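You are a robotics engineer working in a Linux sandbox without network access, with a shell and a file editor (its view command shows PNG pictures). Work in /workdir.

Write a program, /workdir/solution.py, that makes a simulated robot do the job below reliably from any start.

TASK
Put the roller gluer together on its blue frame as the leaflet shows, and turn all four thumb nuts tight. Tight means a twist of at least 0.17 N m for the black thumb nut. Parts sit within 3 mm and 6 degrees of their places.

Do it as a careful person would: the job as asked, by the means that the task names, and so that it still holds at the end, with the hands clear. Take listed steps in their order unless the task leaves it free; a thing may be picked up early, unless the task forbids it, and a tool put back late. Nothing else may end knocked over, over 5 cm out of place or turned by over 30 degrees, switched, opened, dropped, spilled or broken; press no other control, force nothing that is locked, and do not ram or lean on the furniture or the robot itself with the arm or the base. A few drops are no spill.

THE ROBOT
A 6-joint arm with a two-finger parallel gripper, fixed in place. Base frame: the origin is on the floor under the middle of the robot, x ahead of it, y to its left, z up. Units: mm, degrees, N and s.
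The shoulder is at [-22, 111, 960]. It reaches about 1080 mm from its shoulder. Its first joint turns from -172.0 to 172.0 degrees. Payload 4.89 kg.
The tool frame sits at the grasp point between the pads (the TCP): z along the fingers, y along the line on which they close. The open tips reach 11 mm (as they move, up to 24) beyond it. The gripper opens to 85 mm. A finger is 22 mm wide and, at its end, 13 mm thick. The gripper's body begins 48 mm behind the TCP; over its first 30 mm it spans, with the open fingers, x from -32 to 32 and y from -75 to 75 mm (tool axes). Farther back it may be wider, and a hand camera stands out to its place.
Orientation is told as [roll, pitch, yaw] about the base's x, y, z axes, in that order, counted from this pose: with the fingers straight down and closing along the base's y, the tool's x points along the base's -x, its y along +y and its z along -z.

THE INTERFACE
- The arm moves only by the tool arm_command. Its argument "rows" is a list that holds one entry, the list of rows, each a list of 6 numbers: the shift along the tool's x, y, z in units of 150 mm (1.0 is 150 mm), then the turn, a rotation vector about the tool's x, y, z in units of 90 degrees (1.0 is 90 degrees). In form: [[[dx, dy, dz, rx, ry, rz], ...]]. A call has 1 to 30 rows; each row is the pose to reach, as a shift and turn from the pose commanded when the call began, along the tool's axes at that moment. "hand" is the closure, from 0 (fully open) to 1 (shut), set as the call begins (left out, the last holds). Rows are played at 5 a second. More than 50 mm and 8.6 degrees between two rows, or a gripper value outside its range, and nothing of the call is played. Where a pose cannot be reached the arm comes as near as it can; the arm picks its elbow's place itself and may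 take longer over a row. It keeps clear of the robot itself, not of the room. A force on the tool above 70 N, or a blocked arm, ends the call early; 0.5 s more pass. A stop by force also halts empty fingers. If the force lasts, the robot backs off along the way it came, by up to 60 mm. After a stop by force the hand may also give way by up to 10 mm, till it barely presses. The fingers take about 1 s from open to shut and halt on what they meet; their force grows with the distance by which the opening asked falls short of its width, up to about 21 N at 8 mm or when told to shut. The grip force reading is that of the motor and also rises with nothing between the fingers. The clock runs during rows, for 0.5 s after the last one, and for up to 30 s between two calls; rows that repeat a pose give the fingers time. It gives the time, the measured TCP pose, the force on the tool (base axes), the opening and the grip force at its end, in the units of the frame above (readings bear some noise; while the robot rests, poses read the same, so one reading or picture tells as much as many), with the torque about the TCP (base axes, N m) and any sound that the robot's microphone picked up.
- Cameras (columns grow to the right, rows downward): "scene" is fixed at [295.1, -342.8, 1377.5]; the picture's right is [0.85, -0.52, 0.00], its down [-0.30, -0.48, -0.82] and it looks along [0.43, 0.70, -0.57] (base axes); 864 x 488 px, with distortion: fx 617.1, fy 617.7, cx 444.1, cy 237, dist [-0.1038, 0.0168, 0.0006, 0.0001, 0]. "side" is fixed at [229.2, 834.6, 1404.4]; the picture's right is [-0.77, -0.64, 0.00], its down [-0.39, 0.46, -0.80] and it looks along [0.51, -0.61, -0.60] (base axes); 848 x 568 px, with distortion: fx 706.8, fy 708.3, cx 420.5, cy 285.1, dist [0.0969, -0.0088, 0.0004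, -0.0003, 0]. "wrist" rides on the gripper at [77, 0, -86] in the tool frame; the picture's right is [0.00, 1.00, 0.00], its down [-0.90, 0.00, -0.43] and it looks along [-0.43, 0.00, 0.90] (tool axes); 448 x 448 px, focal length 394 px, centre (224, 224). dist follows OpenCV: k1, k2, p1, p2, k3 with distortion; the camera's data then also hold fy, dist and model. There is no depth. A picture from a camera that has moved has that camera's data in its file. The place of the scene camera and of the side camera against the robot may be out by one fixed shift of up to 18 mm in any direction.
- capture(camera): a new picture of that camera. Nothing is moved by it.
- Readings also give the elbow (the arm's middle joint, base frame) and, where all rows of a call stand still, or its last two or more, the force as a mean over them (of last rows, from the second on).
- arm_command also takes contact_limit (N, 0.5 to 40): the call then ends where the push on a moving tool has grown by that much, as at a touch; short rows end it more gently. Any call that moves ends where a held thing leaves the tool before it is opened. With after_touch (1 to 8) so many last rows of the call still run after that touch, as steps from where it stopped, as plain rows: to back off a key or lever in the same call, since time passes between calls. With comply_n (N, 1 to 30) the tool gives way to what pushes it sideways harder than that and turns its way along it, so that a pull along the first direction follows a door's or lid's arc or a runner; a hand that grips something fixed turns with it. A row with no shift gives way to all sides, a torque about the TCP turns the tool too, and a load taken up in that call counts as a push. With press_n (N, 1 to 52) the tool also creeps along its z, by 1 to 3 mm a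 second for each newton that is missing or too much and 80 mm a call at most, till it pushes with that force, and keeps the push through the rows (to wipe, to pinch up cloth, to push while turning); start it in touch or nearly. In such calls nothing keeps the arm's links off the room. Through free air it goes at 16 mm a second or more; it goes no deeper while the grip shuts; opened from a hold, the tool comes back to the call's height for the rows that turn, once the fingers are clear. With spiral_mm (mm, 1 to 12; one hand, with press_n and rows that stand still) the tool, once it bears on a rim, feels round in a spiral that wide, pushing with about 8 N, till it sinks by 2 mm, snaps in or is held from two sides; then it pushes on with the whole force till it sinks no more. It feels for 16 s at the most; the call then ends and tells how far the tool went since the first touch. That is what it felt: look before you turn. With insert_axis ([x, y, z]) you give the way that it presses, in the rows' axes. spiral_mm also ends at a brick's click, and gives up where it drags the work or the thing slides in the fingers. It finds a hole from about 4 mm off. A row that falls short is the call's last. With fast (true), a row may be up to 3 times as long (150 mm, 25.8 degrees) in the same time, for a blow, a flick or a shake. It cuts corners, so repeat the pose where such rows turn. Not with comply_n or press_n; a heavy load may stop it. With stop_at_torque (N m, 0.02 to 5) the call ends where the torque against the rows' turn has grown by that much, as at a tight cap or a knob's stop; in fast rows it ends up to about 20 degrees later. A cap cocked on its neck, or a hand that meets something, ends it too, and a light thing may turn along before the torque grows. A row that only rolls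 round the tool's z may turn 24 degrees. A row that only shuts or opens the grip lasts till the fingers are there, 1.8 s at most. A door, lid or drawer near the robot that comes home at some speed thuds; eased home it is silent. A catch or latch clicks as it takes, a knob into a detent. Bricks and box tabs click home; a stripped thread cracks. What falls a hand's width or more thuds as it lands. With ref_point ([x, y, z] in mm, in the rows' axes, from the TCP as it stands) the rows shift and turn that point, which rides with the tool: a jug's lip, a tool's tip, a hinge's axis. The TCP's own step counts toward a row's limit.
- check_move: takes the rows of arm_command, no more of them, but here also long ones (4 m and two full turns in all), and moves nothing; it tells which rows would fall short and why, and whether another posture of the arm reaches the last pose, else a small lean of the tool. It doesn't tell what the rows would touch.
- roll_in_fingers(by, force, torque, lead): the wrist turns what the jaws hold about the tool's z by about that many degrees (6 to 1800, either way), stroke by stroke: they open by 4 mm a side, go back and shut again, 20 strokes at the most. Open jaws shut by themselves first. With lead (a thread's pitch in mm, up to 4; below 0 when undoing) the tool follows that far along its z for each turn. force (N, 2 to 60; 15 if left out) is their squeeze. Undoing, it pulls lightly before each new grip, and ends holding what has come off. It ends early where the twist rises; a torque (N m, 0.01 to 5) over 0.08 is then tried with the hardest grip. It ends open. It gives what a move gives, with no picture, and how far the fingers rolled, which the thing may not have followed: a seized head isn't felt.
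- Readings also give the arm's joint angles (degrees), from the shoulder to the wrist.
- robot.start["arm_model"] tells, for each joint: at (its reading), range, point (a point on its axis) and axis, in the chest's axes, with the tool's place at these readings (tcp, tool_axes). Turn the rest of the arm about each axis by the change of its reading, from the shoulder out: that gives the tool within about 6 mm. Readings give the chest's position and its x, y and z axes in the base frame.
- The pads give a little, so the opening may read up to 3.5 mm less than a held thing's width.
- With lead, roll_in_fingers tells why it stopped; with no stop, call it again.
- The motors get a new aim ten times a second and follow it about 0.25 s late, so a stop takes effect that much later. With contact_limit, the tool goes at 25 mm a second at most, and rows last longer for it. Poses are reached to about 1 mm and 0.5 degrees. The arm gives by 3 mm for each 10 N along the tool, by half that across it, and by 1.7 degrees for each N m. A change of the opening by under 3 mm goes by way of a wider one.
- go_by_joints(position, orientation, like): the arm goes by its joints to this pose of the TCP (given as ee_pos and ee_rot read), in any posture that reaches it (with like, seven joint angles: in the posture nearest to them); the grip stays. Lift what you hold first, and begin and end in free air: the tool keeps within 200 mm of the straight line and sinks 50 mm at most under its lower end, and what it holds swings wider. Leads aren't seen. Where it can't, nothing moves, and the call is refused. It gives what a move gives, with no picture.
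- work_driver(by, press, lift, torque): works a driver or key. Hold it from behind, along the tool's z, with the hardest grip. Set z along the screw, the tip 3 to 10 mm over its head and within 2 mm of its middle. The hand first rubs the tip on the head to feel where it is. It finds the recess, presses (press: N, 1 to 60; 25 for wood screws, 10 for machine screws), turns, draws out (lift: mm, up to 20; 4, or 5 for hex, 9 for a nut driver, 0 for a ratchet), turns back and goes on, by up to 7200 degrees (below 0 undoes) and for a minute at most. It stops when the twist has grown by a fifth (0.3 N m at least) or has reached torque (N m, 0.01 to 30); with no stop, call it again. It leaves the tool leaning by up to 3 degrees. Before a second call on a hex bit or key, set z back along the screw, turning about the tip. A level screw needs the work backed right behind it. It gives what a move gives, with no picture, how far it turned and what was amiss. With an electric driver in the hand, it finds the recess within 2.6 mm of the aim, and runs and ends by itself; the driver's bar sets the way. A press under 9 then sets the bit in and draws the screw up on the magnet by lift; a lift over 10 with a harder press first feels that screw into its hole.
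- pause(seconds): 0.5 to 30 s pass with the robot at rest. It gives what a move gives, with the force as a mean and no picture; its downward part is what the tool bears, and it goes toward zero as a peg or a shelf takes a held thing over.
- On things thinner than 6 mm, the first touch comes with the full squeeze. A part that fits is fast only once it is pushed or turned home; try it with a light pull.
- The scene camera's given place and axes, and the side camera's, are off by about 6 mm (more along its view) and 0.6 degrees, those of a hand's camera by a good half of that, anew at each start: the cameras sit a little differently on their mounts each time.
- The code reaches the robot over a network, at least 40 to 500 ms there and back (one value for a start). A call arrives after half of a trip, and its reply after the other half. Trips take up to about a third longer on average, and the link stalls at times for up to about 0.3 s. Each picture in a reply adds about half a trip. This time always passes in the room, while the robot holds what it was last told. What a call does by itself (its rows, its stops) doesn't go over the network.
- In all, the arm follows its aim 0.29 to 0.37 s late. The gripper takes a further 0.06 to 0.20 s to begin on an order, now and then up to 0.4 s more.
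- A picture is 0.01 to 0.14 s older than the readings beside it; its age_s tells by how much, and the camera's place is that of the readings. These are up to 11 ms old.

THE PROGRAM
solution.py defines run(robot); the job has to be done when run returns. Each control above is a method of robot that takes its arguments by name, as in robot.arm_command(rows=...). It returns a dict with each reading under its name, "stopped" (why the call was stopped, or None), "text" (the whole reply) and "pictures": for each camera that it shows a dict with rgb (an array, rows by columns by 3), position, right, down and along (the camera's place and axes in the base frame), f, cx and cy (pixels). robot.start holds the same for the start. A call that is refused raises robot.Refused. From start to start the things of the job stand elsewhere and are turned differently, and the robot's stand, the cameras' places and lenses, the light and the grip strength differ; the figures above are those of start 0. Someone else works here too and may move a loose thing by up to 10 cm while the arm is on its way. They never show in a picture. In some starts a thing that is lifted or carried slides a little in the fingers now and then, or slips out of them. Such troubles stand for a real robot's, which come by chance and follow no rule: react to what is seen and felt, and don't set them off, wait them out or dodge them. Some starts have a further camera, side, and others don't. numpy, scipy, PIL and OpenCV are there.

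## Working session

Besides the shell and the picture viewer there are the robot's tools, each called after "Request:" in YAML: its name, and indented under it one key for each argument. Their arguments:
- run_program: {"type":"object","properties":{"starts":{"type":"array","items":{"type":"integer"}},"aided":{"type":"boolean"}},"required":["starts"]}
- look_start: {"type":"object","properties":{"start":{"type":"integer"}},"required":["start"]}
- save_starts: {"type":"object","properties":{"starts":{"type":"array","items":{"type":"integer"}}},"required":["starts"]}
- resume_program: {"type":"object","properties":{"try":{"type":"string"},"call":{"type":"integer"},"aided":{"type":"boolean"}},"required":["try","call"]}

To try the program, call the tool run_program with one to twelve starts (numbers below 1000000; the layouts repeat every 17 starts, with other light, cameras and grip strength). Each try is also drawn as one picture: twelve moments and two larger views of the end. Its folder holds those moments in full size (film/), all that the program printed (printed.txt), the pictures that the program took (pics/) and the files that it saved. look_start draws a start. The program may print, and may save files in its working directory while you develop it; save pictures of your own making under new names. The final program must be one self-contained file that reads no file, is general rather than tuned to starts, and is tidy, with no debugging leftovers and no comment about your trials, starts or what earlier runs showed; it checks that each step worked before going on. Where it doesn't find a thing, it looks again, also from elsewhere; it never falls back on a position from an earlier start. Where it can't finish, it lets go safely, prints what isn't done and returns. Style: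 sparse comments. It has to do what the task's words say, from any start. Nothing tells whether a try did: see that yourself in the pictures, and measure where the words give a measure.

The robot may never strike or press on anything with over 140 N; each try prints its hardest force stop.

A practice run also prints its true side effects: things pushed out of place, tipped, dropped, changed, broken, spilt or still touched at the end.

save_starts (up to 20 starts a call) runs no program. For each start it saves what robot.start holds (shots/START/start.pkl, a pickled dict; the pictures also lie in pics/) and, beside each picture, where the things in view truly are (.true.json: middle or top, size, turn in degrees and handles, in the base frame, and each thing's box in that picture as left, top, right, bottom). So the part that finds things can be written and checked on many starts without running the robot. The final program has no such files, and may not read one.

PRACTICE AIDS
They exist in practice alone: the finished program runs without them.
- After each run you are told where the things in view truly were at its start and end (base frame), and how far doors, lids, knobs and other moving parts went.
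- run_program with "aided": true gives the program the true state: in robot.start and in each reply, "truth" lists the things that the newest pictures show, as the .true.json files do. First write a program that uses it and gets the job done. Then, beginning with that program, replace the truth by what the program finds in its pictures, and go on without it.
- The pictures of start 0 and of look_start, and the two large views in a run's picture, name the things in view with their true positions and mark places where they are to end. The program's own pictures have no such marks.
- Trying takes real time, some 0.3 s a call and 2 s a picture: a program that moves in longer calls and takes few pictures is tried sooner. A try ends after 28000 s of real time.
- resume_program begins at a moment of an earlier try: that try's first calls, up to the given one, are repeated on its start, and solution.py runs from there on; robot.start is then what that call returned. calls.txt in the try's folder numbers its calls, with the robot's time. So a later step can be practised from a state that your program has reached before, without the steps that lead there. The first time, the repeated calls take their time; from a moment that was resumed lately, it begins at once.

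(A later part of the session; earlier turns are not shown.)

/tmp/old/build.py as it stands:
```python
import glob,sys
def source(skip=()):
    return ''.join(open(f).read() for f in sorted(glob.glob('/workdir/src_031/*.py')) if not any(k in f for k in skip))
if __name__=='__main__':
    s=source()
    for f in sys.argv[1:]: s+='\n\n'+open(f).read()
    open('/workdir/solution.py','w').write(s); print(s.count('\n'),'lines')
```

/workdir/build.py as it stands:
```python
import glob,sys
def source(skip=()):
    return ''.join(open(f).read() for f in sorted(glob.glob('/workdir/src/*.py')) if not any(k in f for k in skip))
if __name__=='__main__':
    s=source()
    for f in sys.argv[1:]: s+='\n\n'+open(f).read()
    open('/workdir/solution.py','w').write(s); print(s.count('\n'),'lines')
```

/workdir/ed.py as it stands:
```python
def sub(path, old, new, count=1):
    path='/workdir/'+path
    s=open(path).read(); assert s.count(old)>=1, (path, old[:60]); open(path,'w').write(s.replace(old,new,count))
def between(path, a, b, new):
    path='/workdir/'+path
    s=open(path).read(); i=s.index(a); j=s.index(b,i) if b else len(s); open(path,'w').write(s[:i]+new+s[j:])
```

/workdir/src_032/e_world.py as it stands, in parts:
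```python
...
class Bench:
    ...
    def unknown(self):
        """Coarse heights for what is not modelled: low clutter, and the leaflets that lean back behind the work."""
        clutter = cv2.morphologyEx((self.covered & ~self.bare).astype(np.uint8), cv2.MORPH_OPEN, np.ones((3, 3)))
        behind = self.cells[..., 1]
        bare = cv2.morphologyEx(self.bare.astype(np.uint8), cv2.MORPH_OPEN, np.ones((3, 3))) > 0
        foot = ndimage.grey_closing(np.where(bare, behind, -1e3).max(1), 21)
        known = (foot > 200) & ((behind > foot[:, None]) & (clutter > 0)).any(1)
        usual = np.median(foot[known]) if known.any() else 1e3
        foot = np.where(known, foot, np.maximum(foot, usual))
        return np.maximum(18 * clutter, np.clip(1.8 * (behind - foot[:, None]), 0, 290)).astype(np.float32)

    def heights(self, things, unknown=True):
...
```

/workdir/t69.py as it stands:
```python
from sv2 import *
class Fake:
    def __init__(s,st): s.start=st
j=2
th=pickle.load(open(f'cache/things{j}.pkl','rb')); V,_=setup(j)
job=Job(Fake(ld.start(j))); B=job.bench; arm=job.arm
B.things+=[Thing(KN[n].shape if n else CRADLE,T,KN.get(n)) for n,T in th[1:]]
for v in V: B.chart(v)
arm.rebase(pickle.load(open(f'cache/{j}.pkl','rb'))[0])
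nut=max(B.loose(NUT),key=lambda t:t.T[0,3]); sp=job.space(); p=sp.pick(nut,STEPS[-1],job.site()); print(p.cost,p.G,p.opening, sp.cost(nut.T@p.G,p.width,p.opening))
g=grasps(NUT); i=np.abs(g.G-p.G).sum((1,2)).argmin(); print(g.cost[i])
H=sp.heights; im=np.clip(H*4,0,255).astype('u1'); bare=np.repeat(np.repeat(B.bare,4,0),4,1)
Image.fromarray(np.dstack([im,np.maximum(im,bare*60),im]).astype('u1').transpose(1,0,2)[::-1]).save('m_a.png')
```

View /workdir/m_a.png

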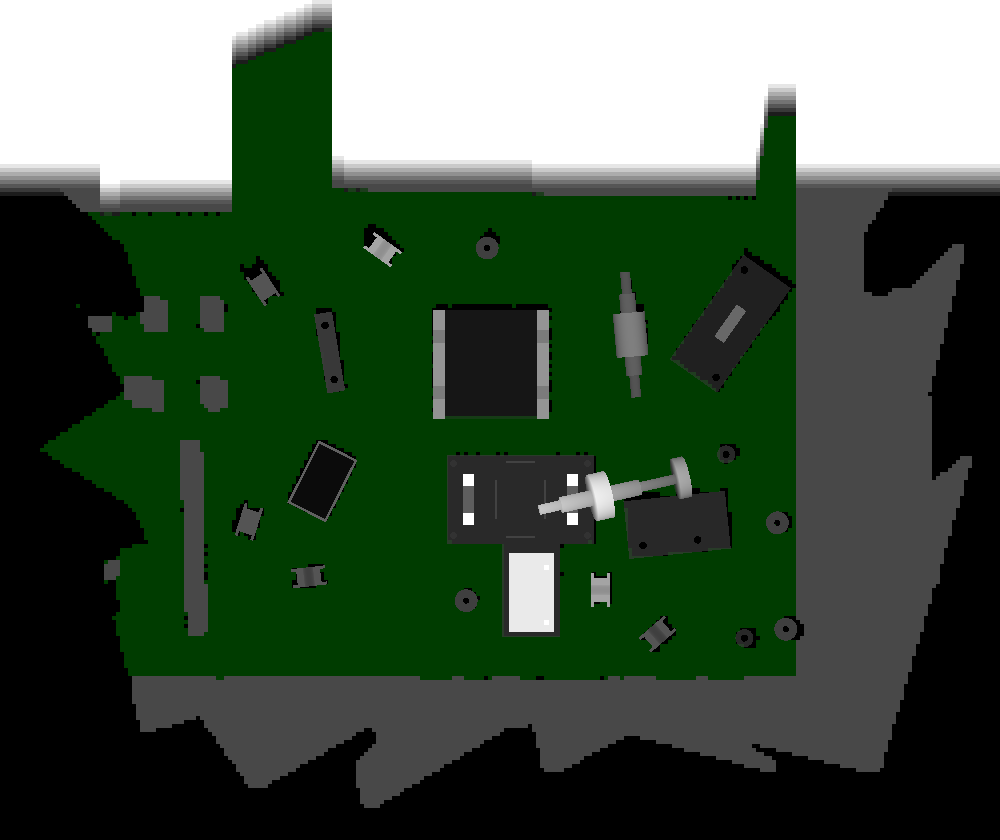

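```bash
cd /workdir; cat a.log; python - <<'E'
from ed import sub
sub('src/e_world.py','''        return np.maximum(18 * clutter, np.clip(1.8 * (behind - foot[:, None]), 0, 290)).astype(np.float32)
''','''        # A wide patch is the floor beyond the bench's edge, over which a finger may hang.
        wide = cv2.morphologyEx(clutter, cv2.MORPH_OPEN, np.ones((11, 11)))
        brink = (wide - cv2.erode(wide, np.ones((11, 11)))) * (behind < 200)
        return np.maximum(18 * clutter - 16 * brink, np.clip(1.8 * (behind - foot[:, None]), 0, 290)).astype(np.float32)
''')
E
awk 'length>120' src/*.py; OMP_NUM_THREADS=1 python t69.py
```

```text
0.30707589572765676 [[-0.5  -0.87  0.    0.  ]
 [-0.87  0.5   0.    0.  ]
 [ 0.    0.   -1.   21.24]
 [ 0.    0.    0.    1.  ]] 36.5 0.0036993737246916363
0.1
```

```bash
cd /workdir; sleep 30; cat a.log; pgrep -fa t19; pkill -f t19.py; rm -rf src_034; cp -r src src_034; python build.py hook.py
```

```text
4272 timeout 570 python t19.py [(j,j) for j in (12,)]
2084 lines
```

Request:
run_program:
  starts: [352,353,351,342,350,344,347,349,354,355,356,343]
  aided: false

```text
start 352: the program ran to its end; ended at 1517 s after 345 calls; force stops 0; side effects: none; picture: runs/034_start352/film.png
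truly, at the start (base frame, mm): brass lower bearing middle [831.0, 410.0, 750.0], turned 4.0 degrees; brass lower bearing middle [695.0, 455.0, 750.0], turned -16.0 degrees; white middle bearing middle [774.0, 494.0, 760.0], turned -142.0 degrees; white middle bearing middle [784.0, 628.0, 760.0], turned -146.0 degrees; red top bearing middle [692.0, 564.0, 750.0], turned -76.0 degrees; red top bearing middle [830.0, 567.0, 750.0], turned -156.0 degrees; orange glue pan middle [953.0, 579.0, 752.0], turned 17.0 degrees; brass glue roller middle [843.0, 300.0, 764.0], turned 92.0 degrees; green press roller middle [621.0, 281.0, 756.0], turned 85.0 degrees; silver bridge plate middle [922.0, 168.0, 753.0], turned -5.0 degrees; yellow rubber buffer middle [813.0, 179.0, 745.0], turned 96.0 degrees; yellow rubber buffer middle [1011.0, 276.0, 745.0], turned 78.0 degrees; cream feed plate middle [936.0, 266.0, 745.0], turned -94.0 degrees; purple guide bar middle [969.0, 482.0, 747.0], turned -88.0 degrees; black thumb nut middle [740.0, 164.0, 748.0], turned -34.0 degrees; black thumb nut middle [696.0, 267.0, 748.0], turned 49.0 degrees
truly, at the end (base frame, mm): brass lower bearing middle [775.0, 303.0, 774.0], turned -90.0 degrees; brass lower bearing middle [775.0, 407.0, 774.0], turned -90.0 degrees; white middle bearing middle [775.0, 408.0, 805.0], turned -90.0 degrees; white middle bearing middle [775.0, 304.0, 805.0], turned 90.0 degrees; red top bearing middle [776.0, 408.0, 836.0], turned -90.0 degrees; red top bearing middle [775.0, 303.0, 836.0], turned -90.0 degrees; orange glue pan middle [775.0, 354.0, 764.0], turned 90.0 degrees; brass glue roller middle [775.0, 342.0, 785.0], turned -90.0 degrees; green press roller middle [775.0, 355.0, 825.0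], turned 90.0 degrees; silver bridge plate middle [775.0, 356.0, 859.0], turned 90.0 degrees; yellow rubber buffer middle [795.0, 303.0, 859.0], turned 51.0 degrees; yellow rubber buffer middle [756.0, 407.0, 859.0], turned 130.0 degrees; cream feed plate middle [688.0, 347.0, 804.0], turned -90.0 degrees; purple guide bar middle [679.0, 330.0, 816.0], turned -90.0 degrees; black thumb nut middle [652.0, 329.0, 831.0], turned -72.0 degrees; black thumb nut middle [794.0, 303.0, 872.0], turned 10.0 degrees
The gluer is together, and its four thumb nuts are tight.
done 18 calls 345 3029s MB 356 cpu 497

start 353: the program ran to its end; ended at 1383 s after 303 calls; force stops 0; side effects: none; picture: runs/034_start353/film.png
truly, at the start (base frame, mm): brass lower bearing middle [751.0, 478.0, 750.0], turned 55.0 degrees; brass lower bearing middle [571.0, 463.0, 750.0], turned 128.0 degrees; white middle bearing middle [562.0, 414.0, 760.0], turned 73.0 degrees; white middle bearing middle [693.0, 476.0, 760.0], turned -4.0 degrees; red top bearing middle [538.0, 604.0, 750.0], turned 1.0 degrees; red top bearing middle [834.0, 564.0, 750.0], turned 58.0 degrees; orange glue pan middle [911.0, 588.0, 752.0], turned -92.0 degrees; brass glue roller middle [903.0, 328.0, 764.0], turned -70.0 degrees; green press roller middle [747.0, 372.0, 761.0], turned 55.0 degrees; silver bridge plate middle [821.0, 153.0, 753.0], turned -14.0 degrees; yellow rubber buffer middle [592.0, 271.0, 745.0], turned -28.0 degrees; yellow rubber buffer middle [545.0, 162.0, 745.0], turned -38.0 degrees; cream feed plate middle [855.0, 251.0, 745.0], turned -81.0 degrees; purple guide bar middle [609.0, 574.0, 747.0], turned -164.0 degrees; black thumb nut middle [675.0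, 222.0, 748.0], turned -2.0 degrees; black thumb nut middle [621.0, 198.0, 748.0], turned 170.0 degrees
truly, at the end (base frame, mm): brass lower bearing middle [675.0, 303.0, 774.0], turned 89.0 degrees; brass lower bearing middle [675.0, 407.0, 774.0], turned 90.0 degrees; white middle bearing middle [675.0, 407.0, 805.0], turned 90.0 degrees; white middle bearing middle [675.0, 303.0, 805.0], turned 90.0 degrees; red top bearing middle [675.0, 407.0, 836.0], turned -90.0 degrees; red top bearing middle [675.0, 303.0, 836.0], turned 90.0 degrees; orange glue pan middle [676.0, 355.0, 764.0], turned -91.0 degrees; brass glue roller middle [675.0, 341.0, 785.0], turned -90.0 degrees; green press roller middle [675.0, 354.0, 825.0], turned 90.0 degrees; silver bridge plate middle [675.0, 355.0, 859.0], turned 90.0 degrees; yellow rubber buffer middle [695.0, 303.0, 859.0], turned -74.0 degrees; yellow rubber buffer middle [655.0, 407.0, 859.0], turned -61.0 degrees; cream feed plate middle [588.0, 346.0, 804.0], turned -90.0 degrees; purple guide bar middle [580.0, 328.0, 816.0], turned -89.0 degrees; black thumb nut middle [655.0, 407.0, 872.0], turned 90.0 degrees; black thumb nut middle [552.0, 329.0, 831.0], turned 162.0 degrees
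The gluer is together, and its four thumb nuts are tight.
done 18 calls 303 2335s MB 369 cpu 198

start 351: the program ran to its end; ended at 1581 s after 343 calls; force stops 0; side effects: none; picture: runs/034_start351/film.png
truly, at the start (base frame, mm): brass lower bearing middle [814.0, -334.0, 750.0], turned 25.0 degrees; brass lower bearing middle [478.0, -242.0, 750.0], turned -34.0 degrees; white middle bearing middle [642.0, -624.0, 760.0], turned -59.0 degrees; white middle bearing middle [730.0, -281.0, 760.0], turned -60.0 degrees; red top bearing middle [610.0, -283.0, 750.0], turned -173.0 degrees; red top bearing middle [776.0, -411.0, 750.0], turned 129.0 degrees; orange glue pan middle [738.0, -540.0, 752.0], turned 21.0 degrees; brass glue roller middle [573.0, -530.0, 776.0], turned -178.0 degrees; green press roller middle [482.0, -418.0, 768.0], turned -58.0 degrees; silver bridge plate middle [343.0, -459.0, 753.0], turned -87.0 degrees; yellow rubber buffer middle [424.0, -273.0, 745.0], turned -77.0 degrees; yellow rubber buffer middle [365.0, -234.0, 745.0], turned 136.0 degrees; cream feed plate middle [444.0, -498.0, 745.0], turned 9.0 degrees; purple guide bar middle [688.0, -352.0, 747.0], turned -79.0 degrees; black thumb nut middle [540.0, -213.0, 748.0], turned 34.0 degrees; black thumb nut middle [464.0, -357.0, 748.0], turned -67.0 degrees
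truly, at the end (base frame, mm): brass lower bearing middle [503.0, -375.0, 774.0], turned 180.0 degrees; brass lower bearing middle [607.0, -375.0, 774.0], turned 0.0 degrees; white middle bearing middle [503.0, -375.0, 805.0], turned 0.0 degrees; white middle bearing middle [607.0, -375.0, 805.0], turned 0.0 degrees; red top bearing middle [503.0, -375.0, 836.0], turned 0.0 degrees; red top bearing middle [608.0, -375.0, 836.0], turned 180.0 degrees; orange glue pan middle [554.0, -374.0, 764.0], turned -180.0 degrees; brass glue roller middle [541.0, -375.0, 785.0], turned 180.0 degrees; green press roller middle [555.0, -375.0, 825.0], turned 0.0 degrees; silver bridge plate middle [556.0, -375.0, 859.0], turned 0.0 degrees; yellow rubber buffer middle [504.0, -395.0, 859.0], turned -87.0 degrees; yellow rubber buffer middle [607.0, -356.0, 859.0], turned 127.0 degrees; cream feed plate middle [547.0, -289.0, 804.0], turned -180.0 degrees; purple guide bar middle [528.0, -279.0, 816.0], turned 0.0 degrees; black thumb nut middle [503.0, -394.0, 872.0], turned -75.0 degrees; black thumb nut middle [529.0, -252.0, 831.0], turned -168.0 degrees
The gluer is together, and its four thumb nuts are tight.
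done 18 calls 343 2672s MB 378 cpu 289

start 342: the program ran to its end; ended at 1369 s after 283 calls; force stops 0; side effects: none; picture: runs/034_start342/film.png
truly, at the start (base frame, mm): brass lower bearing middle [497.0, 417.0, 750.0], turned -174.0 degrees; brass lower bearing middle [440.0, 68.0, 750.0], turned -139.0 degrees; white middle bearing middle [485.0, 125.0, 760.0], turned 90.0 degrees; white middle bearing middle [825.0, 343.0, 760.0], turned -36.0 degrees; red top bearing middle [553.0, 476.0, 750.0], turned -107.0 degrees; red top bearing middle [787.0, 462.0, 750.0], turned 123.0 degrees; orange glue pan middle [593.0, 403.0, 752.0], turned -117.0 degrees; brass glue roller middle [581.0, 112.0, 773.0], turned -77.0 degrees; green press roller middle [740.0, 95.0, 756.0], turned -175.0 degrees; silver bridge plate middle [751.0, -5.0, 753.0], turned 145.0 degrees; yellow rubber buffer middle [620.0, 0.0, 745.0], turned -126.0 degrees; yellow rubber buffer middle [437.0, -19.0, 745.0], turned -9.0 degrees; cream feed plate middle [550.0, 48.0, 745.0], turned -174.0 degrees; purple guide bar middle [722.0, 396.0, 747.0], turned -80.0 degrees; black thumb nut middle [446.0, -60.0, 748.0], turned -149.0 degrees; black thumb nut middle [474.0, 259.0, 748.0], turned 8.0 degrees
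truly, at the end (base frame, mm): brass lower bearing middle [575.0, 153.0, 774.0], turned -90.0 degrees; brass lower bearing middle [575.0, 257.0, 774.0], turned -89.0 degrees; white middle bearing middle [575.0, 258.0, 805.0], turned 90.0 degrees; white middle bearing middle [575.0, 153.0, 805.0], turned -90.0 degrees; red top bearing middle [575.0, 258.0, 836.0], turned -90.0 degrees; red top bearing middle [575.0, 153.0, 836.0], turned 90.0 degrees; orange glue pan middle [575.0, 205.0, 764.0], turned -90.0 degrees; brass glue roller middle [575.0, 191.0, 785.0], turned -89.0 degrees; green press roller middle [575.0, 205.0, 825.0], turned -90.0 degrees; silver bridge plate middle [576.0, 206.0, 859.0], turned -90.0 degrees; yellow rubber buffer middle [595.0, 154.0, 859.0], turned -134.0 degrees; yellow rubber buffer middle [555.0, 257.0, 859.0], turned 128.0 degrees; cream feed plate middle [488.0, 196.0, 804.0], turned -90.0 degrees; purple guide bar middle [479.0, 179.0, 816.0], turned -90.0 degrees; black thumb nut middle [507.0, 179.0, 831.0], turned 137.0 degrees; black thumb nut middle [594.0, 153.0, 872.0], turned -80.0 degrees
The gluer is together, and its four thumb nuts are tight.
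done 18 calls 283 2152s MB 366 cpu 145

start 350: the program ran to its end; ended at 1394 s after 315 calls; force stops 0; side effects: none; picture: runs/034_start350/film.png
truly, at the start (base frame, mm): brass lower bearing middle [629.0, 395.0, 750.0], turned 125.0 degrees; brass lower bearing middle [816.0, 475.0, 750.0], turned 52.0 degrees; white middle bearing middle [927.0, 491.0, 760.0], turned -136.0 degrees; white middle bearing middle [719.0, 123.0, 760.0], turned 104.0 degrees; red top bearing middle [688.0, 390.0, 750.0], turned 61.0 degrees; red top bearing middle [973.0, 269.0, 750.0], turned 105.0 degrees; orange glue pan middle [628.0, 507.0, 752.0], turned -75.0 degrees; brass glue roller middle [869.0, 205.0, 764.0], turned 178.0 degrees; green press roller middle [846.0, 370.0, 756.0], turned 180.0 degrees; silver bridge plate middle [836.0, 44.0, 753.0], turned 0.0 degrees; yellow rubber buffer middle [651.0, 317.0, 745.0], turned 19.0 degrees; yellow rubber buffer middle [584.0, 128.0, 745.0], turned -168.0 degrees; cream feed plate middle [865.0, 134.0, 745.0], turned -92.0 degrees; purple guide bar middle [973.0, 357.0, 747.0], turned -145.0 degrees; black thumb nut middle [570.0, 50.0, 748.0], turned -102.0 degrees; black thumb nut middle [643.0, 144.0, 748.0], turned 129.0 degrees
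truly, at the end (base frame, mm): brass lower bearing middle [725.0, 307.0, 774.0], turned 90.0 degrees; brass lower bearing middle [725.0, 203.0, 774.0], turned 90.0 degrees; white middle bearing middle [725.0, 203.0, 805.0], turned -90.0 degrees; white middle bearing middle [725.0, 307.0, 805.0], turned 90.0 degrees; red top bearing middle [725.0, 308.0, 836.0], turned 90.0 degrees; red top bearing middle [725.0, 203.0, 836.0], turned 90.0 degrees; orange glue pan middle [725.0, 255.0, 764.0], turned -92.0 degrees; brass glue roller middle [725.0, 242.0, 785.0], turned -90.0 degrees; green press roller middle [725.0, 255.0, 825.0], turned -90.0 degrees; silver bridge plate middle [725.0, 256.0, 859.0], turned 90.0 degrees; yellow rubber buffer middle [705.0, 307.0, 859.0], turned 102.0 degrees; yellow rubber buffer middle [745.0, 204.0, 859.0], turned 137.0 degrees; cream feed plate middle [638.0, 245.0, 804.0], turned -90.0 degrees; purple guide bar middle [630.0, 228.0, 816.0], turned -90.0 degrees; black thumb nut middle [657.0, 229.0, 831.0], turned 151.0 degrees; black thumb nut middle [744.0, 203.0, 872.0], turned -155.0 degrees
The gluer is together, and its four thumb nuts are tight.
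done 18 calls 315 2312s MB 377 cpu 214

start 344: the program ran to its end; ended at 1251 s after 287 calls; force stops 0; side effects: none; picture: runs/034_start344/film.png
truly, at the start (base frame, mm): brass lower bearing middle [720.0, 519.0, 750.0], turned -81.0 degrees; brass lower bearing middle [707.0, 421.0, 750.0], turned 95.0 degrees; white middle bearing middle [620.0, 538.0, 760.0], turned 11.0 degrees; white middle bearing middle [756.0, 573.0, 760.0], turned 24.0 degrees; red top bearing middle [590.0, 463.0, 750.0], turned -65.0 degrees; red top bearing middle [707.0, 573.0, 750.0], turned -162.0 degrees; orange glue pan middle [840.0, 497.0, 752.0], turned -82.0 degrees; brass glue roller middle [957.0, 424.0, 764.0], turned -83.0 degrees; green press roller middle [832.0, 417.0, 756.0], turned 0.0 degrees; silver bridge plate middle [918.0, 86.0, 753.0], turned 175.0 degrees; yellow rubber buffer middle [965.0, 283.0, 745.0], turned -176.0 degrees; yellow rubber buffer middle [606.0, 237.0, 745.0], turned 110.0 degrees; cream feed plate middle [880.0, 194.0, 745.0], turned -113.0 degrees; purple guide bar middle [708.0, 113.0, 747.0], turned 145.0 degrees; black thumb nut middle [618.0, 391.0, 748.0], turned 63.0 degrees; black thumb nut middle [622.0, 194.0, 748.0], turned -23.0 degrees
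truly, at the end (base frame, mm): brass lower bearing middle [725.0, 357.0, 774.0], turned -90.0 degrees; brass lower bearing middle [725.0, 253.0, 774.0], turned 90.0 degrees; white middle bearing middle [725.0, 357.0, 805.0], turned 90.0 degrees; white middle bearing middle [725.0, 254.0, 805.0], turned 90.0 degrees; red top bearing middle [725.0, 358.0, 836.0], turned -90.0 degrees; red top bearing middle [725.0, 254.0, 836.0], turned -90.0 degrees; orange glue pan middle [725.0, 304.0, 764.0], turned -90.0 degrees; brass glue roller middle [725.0, 292.0, 785.0], turned -90.0 degrees; green press roller middle [725.0, 305.0, 825.0], turned 90.0 degrees; silver bridge plate middle [725.0, 306.0, 859.0], turned -90.0 degrees; yellow rubber buffer middle [705.0, 357.0, 859.0], turned 173.0 degrees; yellow rubber buffer middle [744.0, 253.0, 859.0], turned -142.0 degrees; cream feed plate middle [638.0, 296.0, 804.0], turned -90.0 degrees; purple guide bar middle [630.0, 279.0, 816.0], turned -90.0 degrees; black thumb nut middle [744.0, 253.0, 872.0], turned -104.0 degrees; black thumb nut middle [705.0, 357.0, 872.0], turned -173.0 degrees
The gluer is together, and its four thumb nuts are tight.
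done 18 calls 287 2162s MB 372 cpu 161

start 347: the program ran to its end; ended at 1341 s after 319 calls; force stops 0; side effects: none; picture: runs/034_start347/film.png
truly, at the start (base frame, mm): brass lower bearing middle [775.0, 429.0, 750.0], turned 155.0 degrees; brass lower bearing middle [726.0, 532.0, 750.0], turned -138.0 degrees; white middle bearing middle [961.0, 412.0, 760.0], turned 62.0 degrees; white middle bearing middle [698.0, 441.0, 760.0], turned 20.0 degrees; red top bearing middle [666.0, 500.0, 750.0], turned -160.0 degrees; red top bearing middle [600.0, 135.0, 750.0], turned -109.0 degrees; orange glue pan middle [932.0, 538.0, 752.0], turned 13.0 degrees; brass glue roller middle [888.0, 322.0, 776.0], turned -90.0 degrees; green press roller middle [774.0, 212.0, 756.0], turned 48.0 degrees; silver bridge plate middle [824.0, 89.0, 753.0], turned -6.0 degrees; yellow rubber buffer middle [641.0, 387.0, 745.0], turned 33.0 degrees; yellow rubber buffer middle [962.0, 121.0, 745.0], turned -156.0 degrees; cream feed plate middle [846.0, 180.0, 745.0], turned -95.0 degrees; purple guide bar middle [826.0, 529.0, 747.0], turned -65.0 degrees; black thumb nut middle [593.0, 365.0, 748.0], turned 21.0 degrees; black thumb nut middle [638.0, 227.0, 748.0], turned 138.0 degrees
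truly, at the end (base frame, mm): brass lower bearing middle [725.0, 358.0, 774.0], turned 90.0 degrees; brass lower bearing middle [725.0, 253.0, 774.0], turned -90.0 degrees; white middle bearing middle [724.0, 253.0, 805.0], turned 90.0 degrees; white middle bearing middle [724.0, 358.0, 805.0], turned 90.0 degrees; red top bearing middle [725.0, 253.0, 836.0], turned -90.0 degrees; red top bearing middle [725.0, 358.0, 836.0], turned -90.0 degrees; orange glue pan middle [725.0, 306.0, 764.0], turned 90.0 degrees; brass glue roller middle [724.0, 292.0, 785.0], turned -90.0 degrees; green press roller middle [725.0, 305.0, 825.0], turned 90.0 degrees; silver bridge plate middle [726.0, 305.0, 859.0], turned 90.0 degrees; yellow rubber buffer middle [745.0, 254.0, 859.0], turned 36.0 degrees; yellow rubber buffer middle [705.0, 358.0, 859.0], turned -146.0 degrees; cream feed plate middle [638.0, 296.0, 804.0], turned -90.0 degrees; purple guide bar middle [629.0, 279.0, 816.0], turned -90.0 degrees; black thumb nut middle [705.0, 357.0, 872.0], turned -101.0 degrees; black thumb nut middle [744.0, 253.0, 872.0], turned -68.0 degrees
The gluer is together, and its four thumb nuts are tight.
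done 18 calls 319 2386s MB 364 cpu 225

start 349: the program ran to its end; ended at 1344 s after 305 calls; force stops 1, the hardest at 70 N; side effects: none; picture: runs/034_start349/film.png
truly, at the start (base frame, mm): brass lower bearing middle [597.0, 324.0, 750.0], turned -58.0 degrees; brass lower bearing middle [444.0, 414.0, 750.0], turned -100.0 degrees; white middle bearing middle [612.0, 396.0, 760.0], turned 97.0 degrees; white middle bearing middle [456.0, 357.0, 760.0], turned -113.0 degrees; red top bearing middle [556.0, 393.0, 750.0], turned 85.0 degrees; red top bearing middle [580.0, 435.0, 750.0], turned -100.0 degrees; orange glue pan middle [716.0, 424.0, 752.0], turned -126.0 degrees; brass glue roller middle [674.0, 107.0, 764.0], turned -170.0 degrees; green press roller middle [743.0, 224.0, 762.0], turned -43.0 degrees; silver bridge plate middle [593.0, -7.0, 753.0], turned -8.0 degrees; yellow rubber buffer middle [513.0, 143.0, 745.0], turned 109.0 degrees; yellow rubber buffer middle [655.0, 78.0, 745.0], turned 104.0 degrees; cream feed plate middle [769.0, 110.0, 745.0], turned -98.0 degrees; purple guide bar middle [762.0, 358.0, 747.0], turned -88.0 degrees; black thumb nut middle [461.0, 79.0, 748.0], turned 173.0 degrees; black thumb nut middle [534.0, 336.0, 748.0], turned -42.0 degrees
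truly, at the end (base frame, mm): brass lower bearing middle [575.0, 258.0, 774.0], turned -90.0 degrees; brass lower bearing middle [575.0, 153.0, 774.0], turned -90.0 degrees; white middle bearing middle [575.0, 154.0, 805.0], turned 90.0 degrees; white middle bearing middle [575.0, 258.0, 805.0], turned -90.0 degrees; red top bearing middle [575.0, 257.0, 836.0], turned 90.0 degrees; red top bearing middle [575.0, 153.0, 836.0], turned -90.0 degrees; orange glue pan middle [575.0, 205.0, 764.0], turned 90.0 degrees; brass glue roller middle [575.0, 192.0, 785.0], turned -90.0 degrees; green press roller middle [575.0, 205.0, 825.0], turned 90.0 degrees; silver bridge plate middle [575.0, 205.0, 859.0], turned 90.0 degrees; yellow rubber buffer middle [594.0, 154.0, 859.0], turned 105.0 degrees; yellow rubber buffer middle [556.0, 258.0, 859.0], turned 146.0 degrees; cream feed plate middle [487.0, 195.0, 804.0], turned -90.0 degrees; purple guide bar middle [480.0, 180.0, 816.0], turned -90.0 degrees; black thumb nut middle [452.0, 179.0, 831.0], turned 41.0 degrees; black thumb nut middle [507.0, 179.0, 831.0], turned 165.0 degrees
The gluer is together, and its four thumb nuts are tight.
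done 18 calls 305 2387s MB 366 cpu 200

start 354: the program ran to its end; ended at 1372 s after 312 calls; force stops 0; side effects: none; picture: runs/034_start354/film.png
truly, at the start (base frame, mm): brass lower bearing middle [799.0, -145.0, 750.0], turned 80.0 degrees; brass lower bearing middle [809.0, 162.0, 750.0], turned -138.0 degrees; white middle bearing middle [572.0, -152.0, 760.0], turned -179.0 degrees; white middle bearing middle [759.0, -24.0, 760.0], turned -166.0 degrees; red top bearing middle [683.0, 188.0, 750.0], turned -171.0 degrees; red top bearing middle [677.0, -171.0, 750.0], turned 157.0 degrees; orange glue pan middle [852.0, -56.0, 752.0], turned -12.0 degrees; brass glue roller middle [527.0, 121.0, 764.0], turned -104.0 degrees; green press roller middle [870.0, 74.0, 756.0], turned 166.0 degrees; silver bridge plate middle [397.0, -54.0, 753.0], turned -100.0 degrees; yellow rubber buffer middle [480.0, 175.0, 745.0], turned -114.0 degrees; yellow rubber buffer middle [352.0, 178.0, 745.0], turned 175.0 degrees; cream feed plate middle [502.0, -70.0, 745.0], turned -171.0 degrees; purple guide bar middle [748.0, -129.0, 747.0], turned 10.0 degrees; black thumb nut middle [519.0, 239.0, 748.0], turned 17.0 degrees; black thumb nut middle [404.0, 127.0, 748.0], turned -157.0 degrees
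truly, at the end (base frame, mm): brass lower bearing middle [553.0, 75.0, 774.0], turned 0.0 degrees; brass lower bearing middle [657.0, 75.0, 774.0], turned 180.0 degrees; white middle bearing middle [553.0, 75.0, 805.0], turned 0.0 degrees; white middle bearing middle [658.0, 75.0, 805.0], turned 0.0 degrees; red top bearing middle [657.0, 75.0, 836.0], turned 0.0 degrees; red top bearing middle [553.0, 75.0, 836.0], turned -180.0 degrees; orange glue pan middle [606.0, 76.0, 764.0], turned 0.0 degrees; brass glue roller middle [592.0, 75.0, 785.0], turned 180.0 degrees; green press roller middle [605.0, 75.0, 825.0], turned -180.0 degrees; silver bridge plate middle [605.0, 75.0, 859.0], turned 0.0 degrees; yellow rubber buffer middle [553.0, 55.0, 859.0], turned -154.0 degrees; yellow rubber buffer middle [657.0, 93.0, 859.0], turned 168.0 degrees; cream feed plate middle [597.0, 162.0, 804.0], turned -180.0 degrees; purple guide bar middle [579.0, 170.0, 816.0], turned 0.0 degrees; black thumb nut middle [553.0, 56.0, 872.0], turned 111.0 degrees; black thumb nut middle [579.0, 143.0, 831.0], turned 62.0 degrees
The gluer is together, and its four thumb nuts are tight.
done 18 calls 312 2242s MB 354 cpu 185

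start 355: the program ran to its end; ended at 1333 s after 289 calls; force stops 0; side effects: none; picture: runs/034_start355/film.png
truly, at the start (base frame, mm): brass lower bearing middle [709.0, 450.0, 750.0], turned -137.0 degrees; brass lower bearing middle [599.0, 193.0, 750.0], turned -146.0 degrees; white middle bearing middle [852.0, 450.0, 760.0], turned 49.0 degrees; white middle bearing middle [632.0, 441.0, 760.0], turned -108.0 degrees; red top bearing middle [913.0, 493.0, 750.0], turned 111.0 degrees; red top bearing middle [768.0, 507.0, 750.0], turned -40.0 degrees; orange glue pan middle [636.0, 365.0, 752.0], turned -78.0 degrees; brass glue roller middle [875.0, 67.0, 764.0], turned 104.0 degrees; green press roller middle [674.0, 74.0, 756.0], turned -145.0 degrees; silver bridge plate middle [919.0, 114.0, 753.0], turned 115.0 degrees; yellow rubber buffer middle [732.0, 132.0, 745.0], turned 43.0 degrees; yellow rubber buffer middle [785.0, 34.0, 745.0], turned 102.0 degrees; cream feed plate middle [803.0, 149.0, 745.0], turned 171.0 degrees; purple guide bar middle [963.0, 398.0, 747.0], turned -9.0 degrees; black thumb nut middle [581.0, 19.0, 748.0], turned 97.0 degrees; black thumb nut middle [576.0, 108.0, 748.0], turned 71.0 degrees
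truly, at the end (base frame, mm): brass lower bearing middle [725.0, 308.0, 774.0], turned -90.0 degrees; brass lower bearing middle [725.0, 203.0, 774.0], turned -90.0 degrees; white middle bearing middle [725.0, 203.0, 805.0], turned 90.0 degrees; white middle bearing middle [725.0, 307.0, 805.0], turned -90.0 degrees; red top bearing middle [725.0, 203.0, 836.0], turned 90.0 degrees; red top bearing middle [725.0, 308.0, 836.0], turned -90.0 degrees; orange glue pan middle [725.0, 254.0, 764.0], turned -90.0 degrees; brass glue roller middle [725.0, 242.0, 785.0], turned -90.0 degrees; green press roller middle [725.0, 254.0, 825.0], turned -90.0 degrees; silver bridge plate middle [726.0, 255.0, 859.0], turned -90.0 degrees; yellow rubber buffer middle [745.0, 203.0, 859.0], turned -23.0 degrees; yellow rubber buffer middle [706.0, 308.0, 859.0], turned -149.0 degrees; cream feed plate middle [638.0, 246.0, 804.0], turned -90.0 degrees; purple guide bar middle [630.0, 229.0, 816.0], turned 90.0 degrees; black thumb nut middle [602.0, 229.0, 831.0], turned -11.0 degrees; black thumb nut middle [657.0, 229.0, 831.0], turned -52.0 degrees
The gluer is together, and its four thumb nuts are tight.
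done 18 calls 289 2268s MB 376 cpu 210

start 356: the program ran to its end; ended at 543 s after 129 calls; force stops 0; side effects: none; picture: runs/034_start356/film.png
truly, at the start (base frame, mm): brass lower bearing middle [596.0, 81.0, 750.0], turned -98.0 degrees; brass lower bearing middle [686.0, 353.0, 750.0], turned -53.0 degrees; white middle bearing middle [617.0, 342.0, 760.0], turned -165.0 degrees; white middle bearing middle [927.0, 15.0, 760.0], turned -11.0 degrees; red top bearing middle [696.0, 406.0, 750.0], turned 60.0 degrees; red top bearing middle [616.0, 426.0, 750.0], turned 0.0 degrees; orange glue pan middle [556.0, 415.0, 752.0], turned 176.0 degrees; brass glue roller middle [630.0, -18.0, 764.0], turned 44.0 degrees; green press roller middle [783.0, 354.0, 756.0], turned -76.0 degrees; silver bridge plate middle [800.0, -45.0, 753.0], turned -2.0 degrees; yellow rubber buffer middle [729.0, 162.0, 745.0], turned -13.0 degrees; yellow rubber buffer middle [720.0, 70.0, 745.0], turned 91.0 degrees; cream feed plate middle [802.0, 55.0, 745.0], turned -73.0 degrees; purple guide bar middle [891.0, 357.0, 747.0], turned -37.0 degrees; black thumb nut middle [591.0, 209.0, 748.0], turned -61.0 degrees; black thumb nut middle [518.0, -5.0, 748.0], turned -129.0 degrees
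truly, at the end (base frame, mm): brass lower bearing middle [675.0, 104.0, 774.0], turned -90.0 degrees; brass lower bearing middle [675.0, 207.0, 774.0], turned -91.0 degrees; white middle bearing middle [617.0, 342.0, 760.0], turned -165.0 degrees; white middle bearing middle [927.0, 15.0, 760.0], turned -11.0 degrees; red top bearing middle [696.0, 406.0, 750.0], turned 60.0 degrees; red top bearing middle [616.0, 426.0, 750.0], turned 0.0 degrees; orange glue pan middle [675.0, 155.0, 764.0], turned -90.0 degrees; brass glue roller middle [693.0, 8.0, 764.0], turned 42.0 degrees; green press roller middle [783.0, 354.0, 756.0], turned -76.0 degrees; silver bridge plate middle [800.0, -45.0, 753.0], turned -2.0 degrees; yellow rubber buffer middle [729.0, 162.0, 745.0], turned -13.0 degrees; yellow rubber buffer middle [719.0, 71.0, 745.0], turned 100.0 degrees; cream feed plate middle [813.0, 57.0, 745.0], turned -73.0 degrees; purple guide bar middle [891.0, 357.0, 747.0], turned -37.0 degrees; black thumb nut middle [591.0, 209.0, 748.0], turned -61.0 degrees; black thumb nut middle [518.0, -5.0, 748.0], turned -129.0 degrees
Stopped: no brass glue roller was found.
Not fitted: brass glue roller, white middle bearing, white middle bearing, green press roller, red top bearing, red top bearing, silver bridge plate, yellow rubber buffer, yellow rubber buffer, black thumb nut, black thumb nut, cream feed plate, purple guide bar, black thumb nut, black thumb nut
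done 3 calls 129 1269s MB 369 cpu 268

start 343: the program ran to its end; ended at 1301 s after 305 calls; force stops 0; side effects: none; picture: runs/034_start343/film.png
truly, at the start (base frame, mm): brass lower bearing middle [710.0, 287.0, 750.0], turned -132.0 degrees; brass lower bearing middle [769.0, 334.0, 750.0], turned -99.0 degrees; white middle bearing middle [639.0, 75.0, 760.0], turned 140.0 degrees; white middle bearing middle [848.0, 356.0, 760.0], turned -155.0 degrees; red top bearing middle [641.0, 264.0, 750.0], turned -103.0 degrees; red top bearing middle [697.0, 221.0, 750.0], turned 18.0 degrees; orange glue pan middle [966.0, 316.0, 752.0], turned -87.0 degrees; brass glue roller middle [949.0, 64.0, 773.0], turned -42.0 degrees; green press roller middle [685.0, -8.0, 756.0], turned 177.0 degrees; silver bridge plate middle [918.0, -62.0, 753.0], turned -6.0 degrees; yellow rubber buffer middle [758.0, 44.0, 745.0], turned 170.0 degrees; yellow rubber buffer middle [817.0, -35.0, 745.0], turned 120.0 degrees; cream feed plate middle [923.0, 50.0, 745.0], turned -125.0 degrees; purple guide bar middle [687.0, 403.0, 747.0], turned 64.0 degrees; black thumb nut middle [656.0, -73.0, 748.0], turned 6.0 degrees; black thumb nut middle [635.0, 219.0, 748.0], turned 41.0 degrees
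truly, at the end (base frame, mm): brass lower bearing middle [775.0, 207.0, 774.0], turned -90.0 degrees; brass lower bearing middle [775.0, 103.0, 774.0], turned -90.0 degrees; white middle bearing middle [775.0, 207.0, 805.0], turned -90.0 degrees; white middle bearing middle [775.0, 103.0, 805.0], turned -90.0 degrees; red top bearing middle [775.0, 103.0, 836.0], turned -90.0 degrees; red top bearing middle [775.0, 207.0, 836.0], turned 90.0 degrees; orange glue pan middle [775.0, 155.0, 764.0], turned 90.0 degrees; brass glue roller middle [775.0, 142.0, 785.0], turned -90.0 degrees; green press roller middle [775.0, 155.0, 825.0], turned -90.0 degrees; silver bridge plate middle [775.0, 156.0, 859.0], turned 91.0 degrees; yellow rubber buffer middle [794.0, 102.0, 859.0], turned 97.0 degrees; yellow rubber buffer middle [755.0, 206.0, 859.0], turned 157.0 degrees; cream feed plate middle [688.0, 145.0, 804.0], turned -90.0 degrees; purple guide bar middle [680.0, 129.0, 816.0], turned 90.0 degrees; black thumb nut middle [652.0, 129.0, 831.0], turned -111.0 degrees; black thumb nut middle [794.0, 103.0, 872.0], turned 179.0 degrees
The gluer is together, and its four thumb nuts are tight.
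done 18 calls 305 2120s MB 370 cpu 168
```

```bash
cd /workdir; awk '/ACCEPT 3/{f=1} f' runs/034_start356/log.txt | cut -c1-200 | head -120; echo; grep -n -B8 -A12 "70 N\|force on" runs/034_start349/log.txt | cut -c1-260 | head -60
```

```text
[80 824s] ACCEPT 3 brass lower bearing [-0.45  0.02  0.11]
[80 826s] take <brass glue roller [183.  -54.6  23.8]> <plan c8 w48/61 G[ 0.  0. 13.] t0> <step brass glue roller [ 0.  0. 45.]> .
[82 832s]    follow [24] brass glue roller False (-0.00 0.08 0.83 sh1.0) (0.00 0.09 0.85 sh1.0) d [0. 0. 0.] [0. 0. 0.]
[82 832s] lose <brass glue roller [183.  -54.6  23.8]>
[82 832s] seek <step brass glue roller [ 0.  0. 45.]>
[85 839s]    view 25 [183. -55.   0.] missing ['brass glue roller']
[88 854s]    view 26 [  0 -40  40] missing ['brass glue roller']
[90 900s]    view 27 [200 -30   0] missing ['brass glue roller']
[92 934s]    view 28 [200 170   0] missing ['brass glue roller']
[94 967s]    view 29 [  0 190   0] missing ['brass glue roller']
[96 1005s]    view 30 [-210  190    0] missing ['brass glue roller']
[98 1012s]    view 31 [-210  -30    0] missing ['brass glue roller']
[100 1019s]    view 32 [183. -55.   0.] missing ['brass glue roller']
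[103 1035s]    view 33 [  0 -40  40] missing ['brass glue roller']
[105 1054s]    view 34 [200 -30   0] missing ['brass glue roller']
[107 1083s]    view 35 [200 170   0] missing ['brass glue roller']
[109 1108s]    view 36 [  0 190   0] missing ['brass glue roller']
[111 1147s]    view 37 [-210  190    0] missing ['brass glue roller']
[113 1155s]    view 38 [-210  -30    0] missing ['brass glue roller']
[115 1163s]    view 39 [183. -55.   0.] missing ['brass glue roller']
[118 1189s]    view 40 [  0 -40  40] missing ['brass glue roller']
[120 1205s]    view 41 [200 -30   0] missing ['brass glue roller']
[122 1224s]    view 42 [200 170   0] missing ['brass glue roller']
[124 1246s]    view 43 [  0 190   0] missing ['brass glue roller']
[124 1246s]    follow [43] yellow rubber buffer True (0.37 0.72 0.69 sh1.0) (0.35 0.72 0.70 sh1.0) d [-1.28 -1.51  0.  ] [-0.  0.  0.]
[126 1260s]    view 44 [-210  190    0] missing ['brass glue roller']
[128 1267s]    view 45 [-210  -30    0] missing ['brass glue roller']
[128 1267s] withdraw
[129 1269s] END done 3

1-[21 239s] survey 20 missing [] mount [ 75.5    0.21 -89.71] origin [574.95 205.25 740.41]
2-[21 439s] set_aside <yellow rubber buffer [ 61.7 -61.9   5. ]>
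3-[21 450s] uncover <yellow rubber buffer [ 61.7 -61.9   5. ]> .
4-[21 540s] drag <yellow rubber buffer [ 61.7 -61.9   5. ]> . .
5:[22 557s]    arm_command {'hand': 0.9882352941176471} -> stops so far: 1, the hardest at 70 N | stopped in row 21: the force on the tool passed its limit at 70 N (the readings are from after the stop); the commanded pose is now the measured one
6-[22 557s]       play False to [ 62.26 -62.3   45.74] err [-2.85 -1.05 19.64] 0.66 f [0.7 0.4 0.1]
7-[22 557s]   !! drag Upset 
8-[22 557s]   !! uncover Upset 
9-[22 557s]   !! set_aside Upset 
10-[22 557s] recover
11-[24 571s] set_aside <yellow rubber buffer [ 61.7 -61.9   5. ]>
12-[24 577s] uncover <yellow rubber buffer [ 61.7 -61.9   5. ]> .
13-[24 634s] drag <yellow rubber buffer [ 61.7 -61.9   5. ]> . .
14-[26 647s] lose <yellow rubber buffer [ 61.7 -61.9   5. ]>
15-[27 649s]       play False to [ 62.26 -62.3   29.74] err [-0.23  0.73  0.54] 0.34 f [-0.  -0.4  0.2]
16-[28 654s]       play True to [102.03 -61.57  30.28] err [-0.5   0.48  2.52] 0.32 f [-3.6  0.1  5.6]
17-[29 656s] seek <step orange glue pan [ 0.  0. 23.]>
--
85-[88 932s] close_in .
86-[89 936s]       play True to [-152.04 -119.1    54.46] err [-0.28 -0.18 -0.66] 0.17 f [-0.3  0.4  0.1]
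87-[89 936s]   = close_in True
88-[90 938s]   = take <plan c1 w19/32 G[ 0.  0. 34.] t0>
89-[90 938s] insert <step white middle bearing [-52.    0.   65.5]>
90-[93 950s]    held 26 True (0.67 0.93 0.96 sh1.0) (0.66 0.94 0.97 sh1.0) (0.66 0.92 0.96 sh1.0) (0.66 0.88 0.96 sh1.0) d [-0.03  0.08  0.  ] [ 0. -0. -0.] w 19.3 frame [ 0.25 -0.03  0.  ] 475 557
91-[93 950s] lower <step white middle bearing [-52.    0.   65.5]> . 0
92-[94 954s]       play False to [-52.46  -0.56  96.5 ] err [ 0.84 -0.01 61.94] 0.06 f [-0.5  0.3  0.3]
93:[95 983s]    arm_command {'press_n': 5, 'spiral_mm': 2.5, 'insert_axis': [0.0006887707070087937, 0.0022952924130968683, 0.9999971286097028]} -> mean force: [-0.74, 0.15, 2.04] | the tool went since the first touch: [-0.9, 0.4, 0.0] | stops so far: 1, the ha
94-[96 985s]       play True to [-52.89  -1.93  96.5 ] err [0.6  0.1  2.93] 0.10 f [ 0.2 -0.6  5. ]
95-[96 985s]   = lower True
96-[96 985s]       at [-0.55 -1.26  0.43] shift [ 0.2  -0.02  0.  ]
97-[100 992s]    follow [27] white middle bearing True (0.75 0.96 0.97 sh0.7) d [-0.36 -0.1  -0.79] [ 0.1 -1.1 -0.2]
98-[100 992s] ACCEPT 5 white middle bearing [-0.36 -0.29 -0.08]
99-[100 997s] take <white middle bearing [-190.3   36.7   20.5]> <plan c4 w19/32 G[ 0.  0. 34.] t0> <step white middle bearing [52.   0.  65.5]> .
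100-[102 1002s]    follow [28] white middle bearing True (0.91 0.99 0.99 sh1.0) d [-0.1   0.08 -0.  ] [-0.  -0.   0.3]
101-[102 1002s] close_in .
102-[103 1005s]       play True to [-190.41   36.74   54.46] err [1.05 0.01 0.29] 0.46 f [-0.7  0.5 -0.3]
103-[103 1005s]   = close_in True
104-[104 1008s]   = take <plan c4 w19/32 G[ 0.  0. 34.] t0>
105-[104 1008s] insert <step white middle bearing [52.   0.  65.5]>
--
147-[141 1170s] close_in .
148-[142 1174s]       play True to [-230.24    5.3    34.46] err [ 0.18  0.42 -0.21] 0.40 f [0.4 0.2 0.4]
149-[142 1174s]   = close_in True
150-[143 1177s]   = take <plan c4 w19/32 G[ 0.  0. 24.] t0>
151-[143 1177s] insert <step red top bearing [52.   0.  96.5]>
152-[146 1193s]    held 38 True (0.96 0.95 0.98 sh1.0) (0.94 0.95 0.98 sh1.0) (0.96 0.96 0.98 sh1.0) d [-0.1   0.13  0.  ] [ 0.  0. -0.] w 19.1 frame [ 0.11 -0.16  0.03] 348 395
153-[146 1193s] lower <step red top bearing [52.   0.  96.5]> . 0
154-[147 1198s]       play False to [ 52.93   0.18 117.75] err [-0.35  0.88 21.05] 0.35 f [-2.4  0.3 -0.4]
155:[148 1236s]    arm_command {'press_n': 5, 'spiral_mm': 2.5, 'insert_axis': [-0.0045434204886903385, 0.0005329590933529551, 0.999989536587692]} -> mean force: [-0.86, -0.09, 3.66] | the tool went since the first touch: [-1.0, 0.2, 0.1] | stops so far: 1, th
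156-[149 1241s]       play True to [ 52.99  -0.19 117.75] err [-0.6   0.1   2.35] 0.22 f [-0.8 -0.8  5.7]
157-[149 1241s]   = lower True
158-[149 1241s]       at [ 0.25 -0.24 -0.16] shift [ 0.09 -0.16  0.  ]
159-[153 1250s]    follow [39] red top bearing True (0.97 0.99 0.94 sh0.9) d [ 0.31 -0.04 -0.79] [ 0.2  0.7 -0.6]
160-[153 1250s] ACCEPT 9 red top bearing [ 0.3  -0.32 -0.13]
161-[153 1251s] take <silver bridge plate [211.9  18.3  13. ]> <plan c1 w12/25 G[ 0.  0. 27.] t0> <step silver bridge plate [  0.   0. 120.]> .
162-[155 1256s]    follow [40] silver bridge plate True (0.79 1.00 0.95 sh1.0) d [-0.12  0.02  0.  ] [ 0.  0. -0.]
163-[155 1256s] close_in .
164-[156 1259s]       play True to [211.8   18.32  39.64] err [-1.47 -0.98 -1.42] 0.18 f [-0.5 -0.1  0.4]
165-[157 1260s]       play True to [211.8   18.32  39.64] err [ 1.53 -0.38 -0.42] 0.18 f [-0.1 -0.7  0.6]
166-[158 1261s]       play True to [211.8   18.32  39.64] err [-0.57  0.02  0.68] 0.33 f [ 0.4 -0.5  0.6]
```

```bash
cd /workdir; sed -i 's/^\(.*\)$/\1/' sm.py; python sm.py '034*' | cut -c1-700
```

```text
034_start342 | 1:set_aside(roller)#21 lay_down#25 | 14:roll?#213 | END done 18 2152s
034_start343 | 1:regrasp lay_down#25 | 8:slid(4,0d) hang@16 j j | 9:spiral hang@18 | 10:set_aside(buffer)#150 lay_down#154 | 16:slid(3,0d) | END done 18 2120s
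034_start344 | 2:spiral hang@52 | 14:roll?#206 | 16:v lose(bar)#230 foundT second_view#230 v confirm#232 | END done 18 2162s
034_start347 | 1:regrasp close_inX#24 v lose(pan)#27 foundT second_view#27 v confirm#29 regrasp lay_down#33 slid(6,5d) REJECT#53 second_view#53 v | 4:hang@4 j j j j j j j lowerX#97 hang@4 j j j j j | 6:hang@30 | 7:slid(0,13d) | 8:slid(1,8d) | 9:spiral hang@18 | 13:roll?#229 | 14:roll?#249 | END done 18 2386s
034_start349 | 1:set_aside(buffer)#21 uncover(buffer)#21 recover#22 set_aside(buffer)#24 uncover(buffer)#24 lose(buffer)#26 v foundT second_view#32 v confirm#34 | 5:spiral hang@59 | 7:hang@3 j | 9:spiral hang@19 | 10:re | 14:roll?#232 | END done 18 2387s
034_start350 | 1:spiral hang@6 | 4:hang@2 | 6:regrasp lay_down#93 spiral hang@59 | 7:hang@0 | 8:spiral hang@18 | 9:hang@17 j | 15:re | 16:regrasp lay_down#257 | END done 18 2312s
034_start351 | 1:v v v v v found | 3:regrasp lay_down#62 | 4:set_aside(roller)#81 lay_down#85 set_aside(nut)#89 lay_down#94 hang@-0 | 5:spiral hang@59 | 6:re hang@23 | 9:regrasp lay_down#173 spiral hang@17 | 12:REJECT#229 second_view#229 v | 13:roll?#247 | 14:roll?#269 | END done 18 2672s
034_start352 | 1:regrasp lay_down#26 set_aside(roller)#30 lay_down#35 spiral hang@6 | 2:hang@11 | 3:spiral hang@80 | 4:re | 5:hang@22 | 6:regrasp lay_down#114 spiral hang@59 | 8:spiral hang@18 | 9:regrasp lay_down#163 spiral hang@18 | 12:regrasp lay_down#210 | 14:roll?#263 | 17:v lose(nut)#300 foundT second_view#300 v confirm#302 | END done 18 3029s
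034_start353 | 1:set_aside(roller)#21 lay_down#25 regrasp lay_down#37 | 7:hang@-2 | 9:spiral hang@18 | 12:spiral hang@15 | END done 18 2335s
034_start354 | 1:spiral hang@5 REJECT#35 second_view#35 v | 2:hang@6 | 4:hang@-0 j | 5:spiral hang@60 | 7:hang@-0 j j | 9:v lose(bearing)#146 foundT second_view#146 v confirm#148 | 11:hang@6 | 14:roll?#233 | 18:regrasp lay_down#286 | END done 18 2242s
034_start355 | 4:hang@-1 j | 13:v lose(nut)#181 foundT second_view#181 v confirm#183 | 14:roll?#220 | END done 18 2268s
034_start356 | 1:SLIP#27 recover#27 lose(pan)#28 v foundT second_view#32 v confirm#34 REJECT#34 | 3:regrasp lay_down#63 | lose(roller)#82 v v v v v v v v v v v v v v v v v v v v v END done 3 1269s
```

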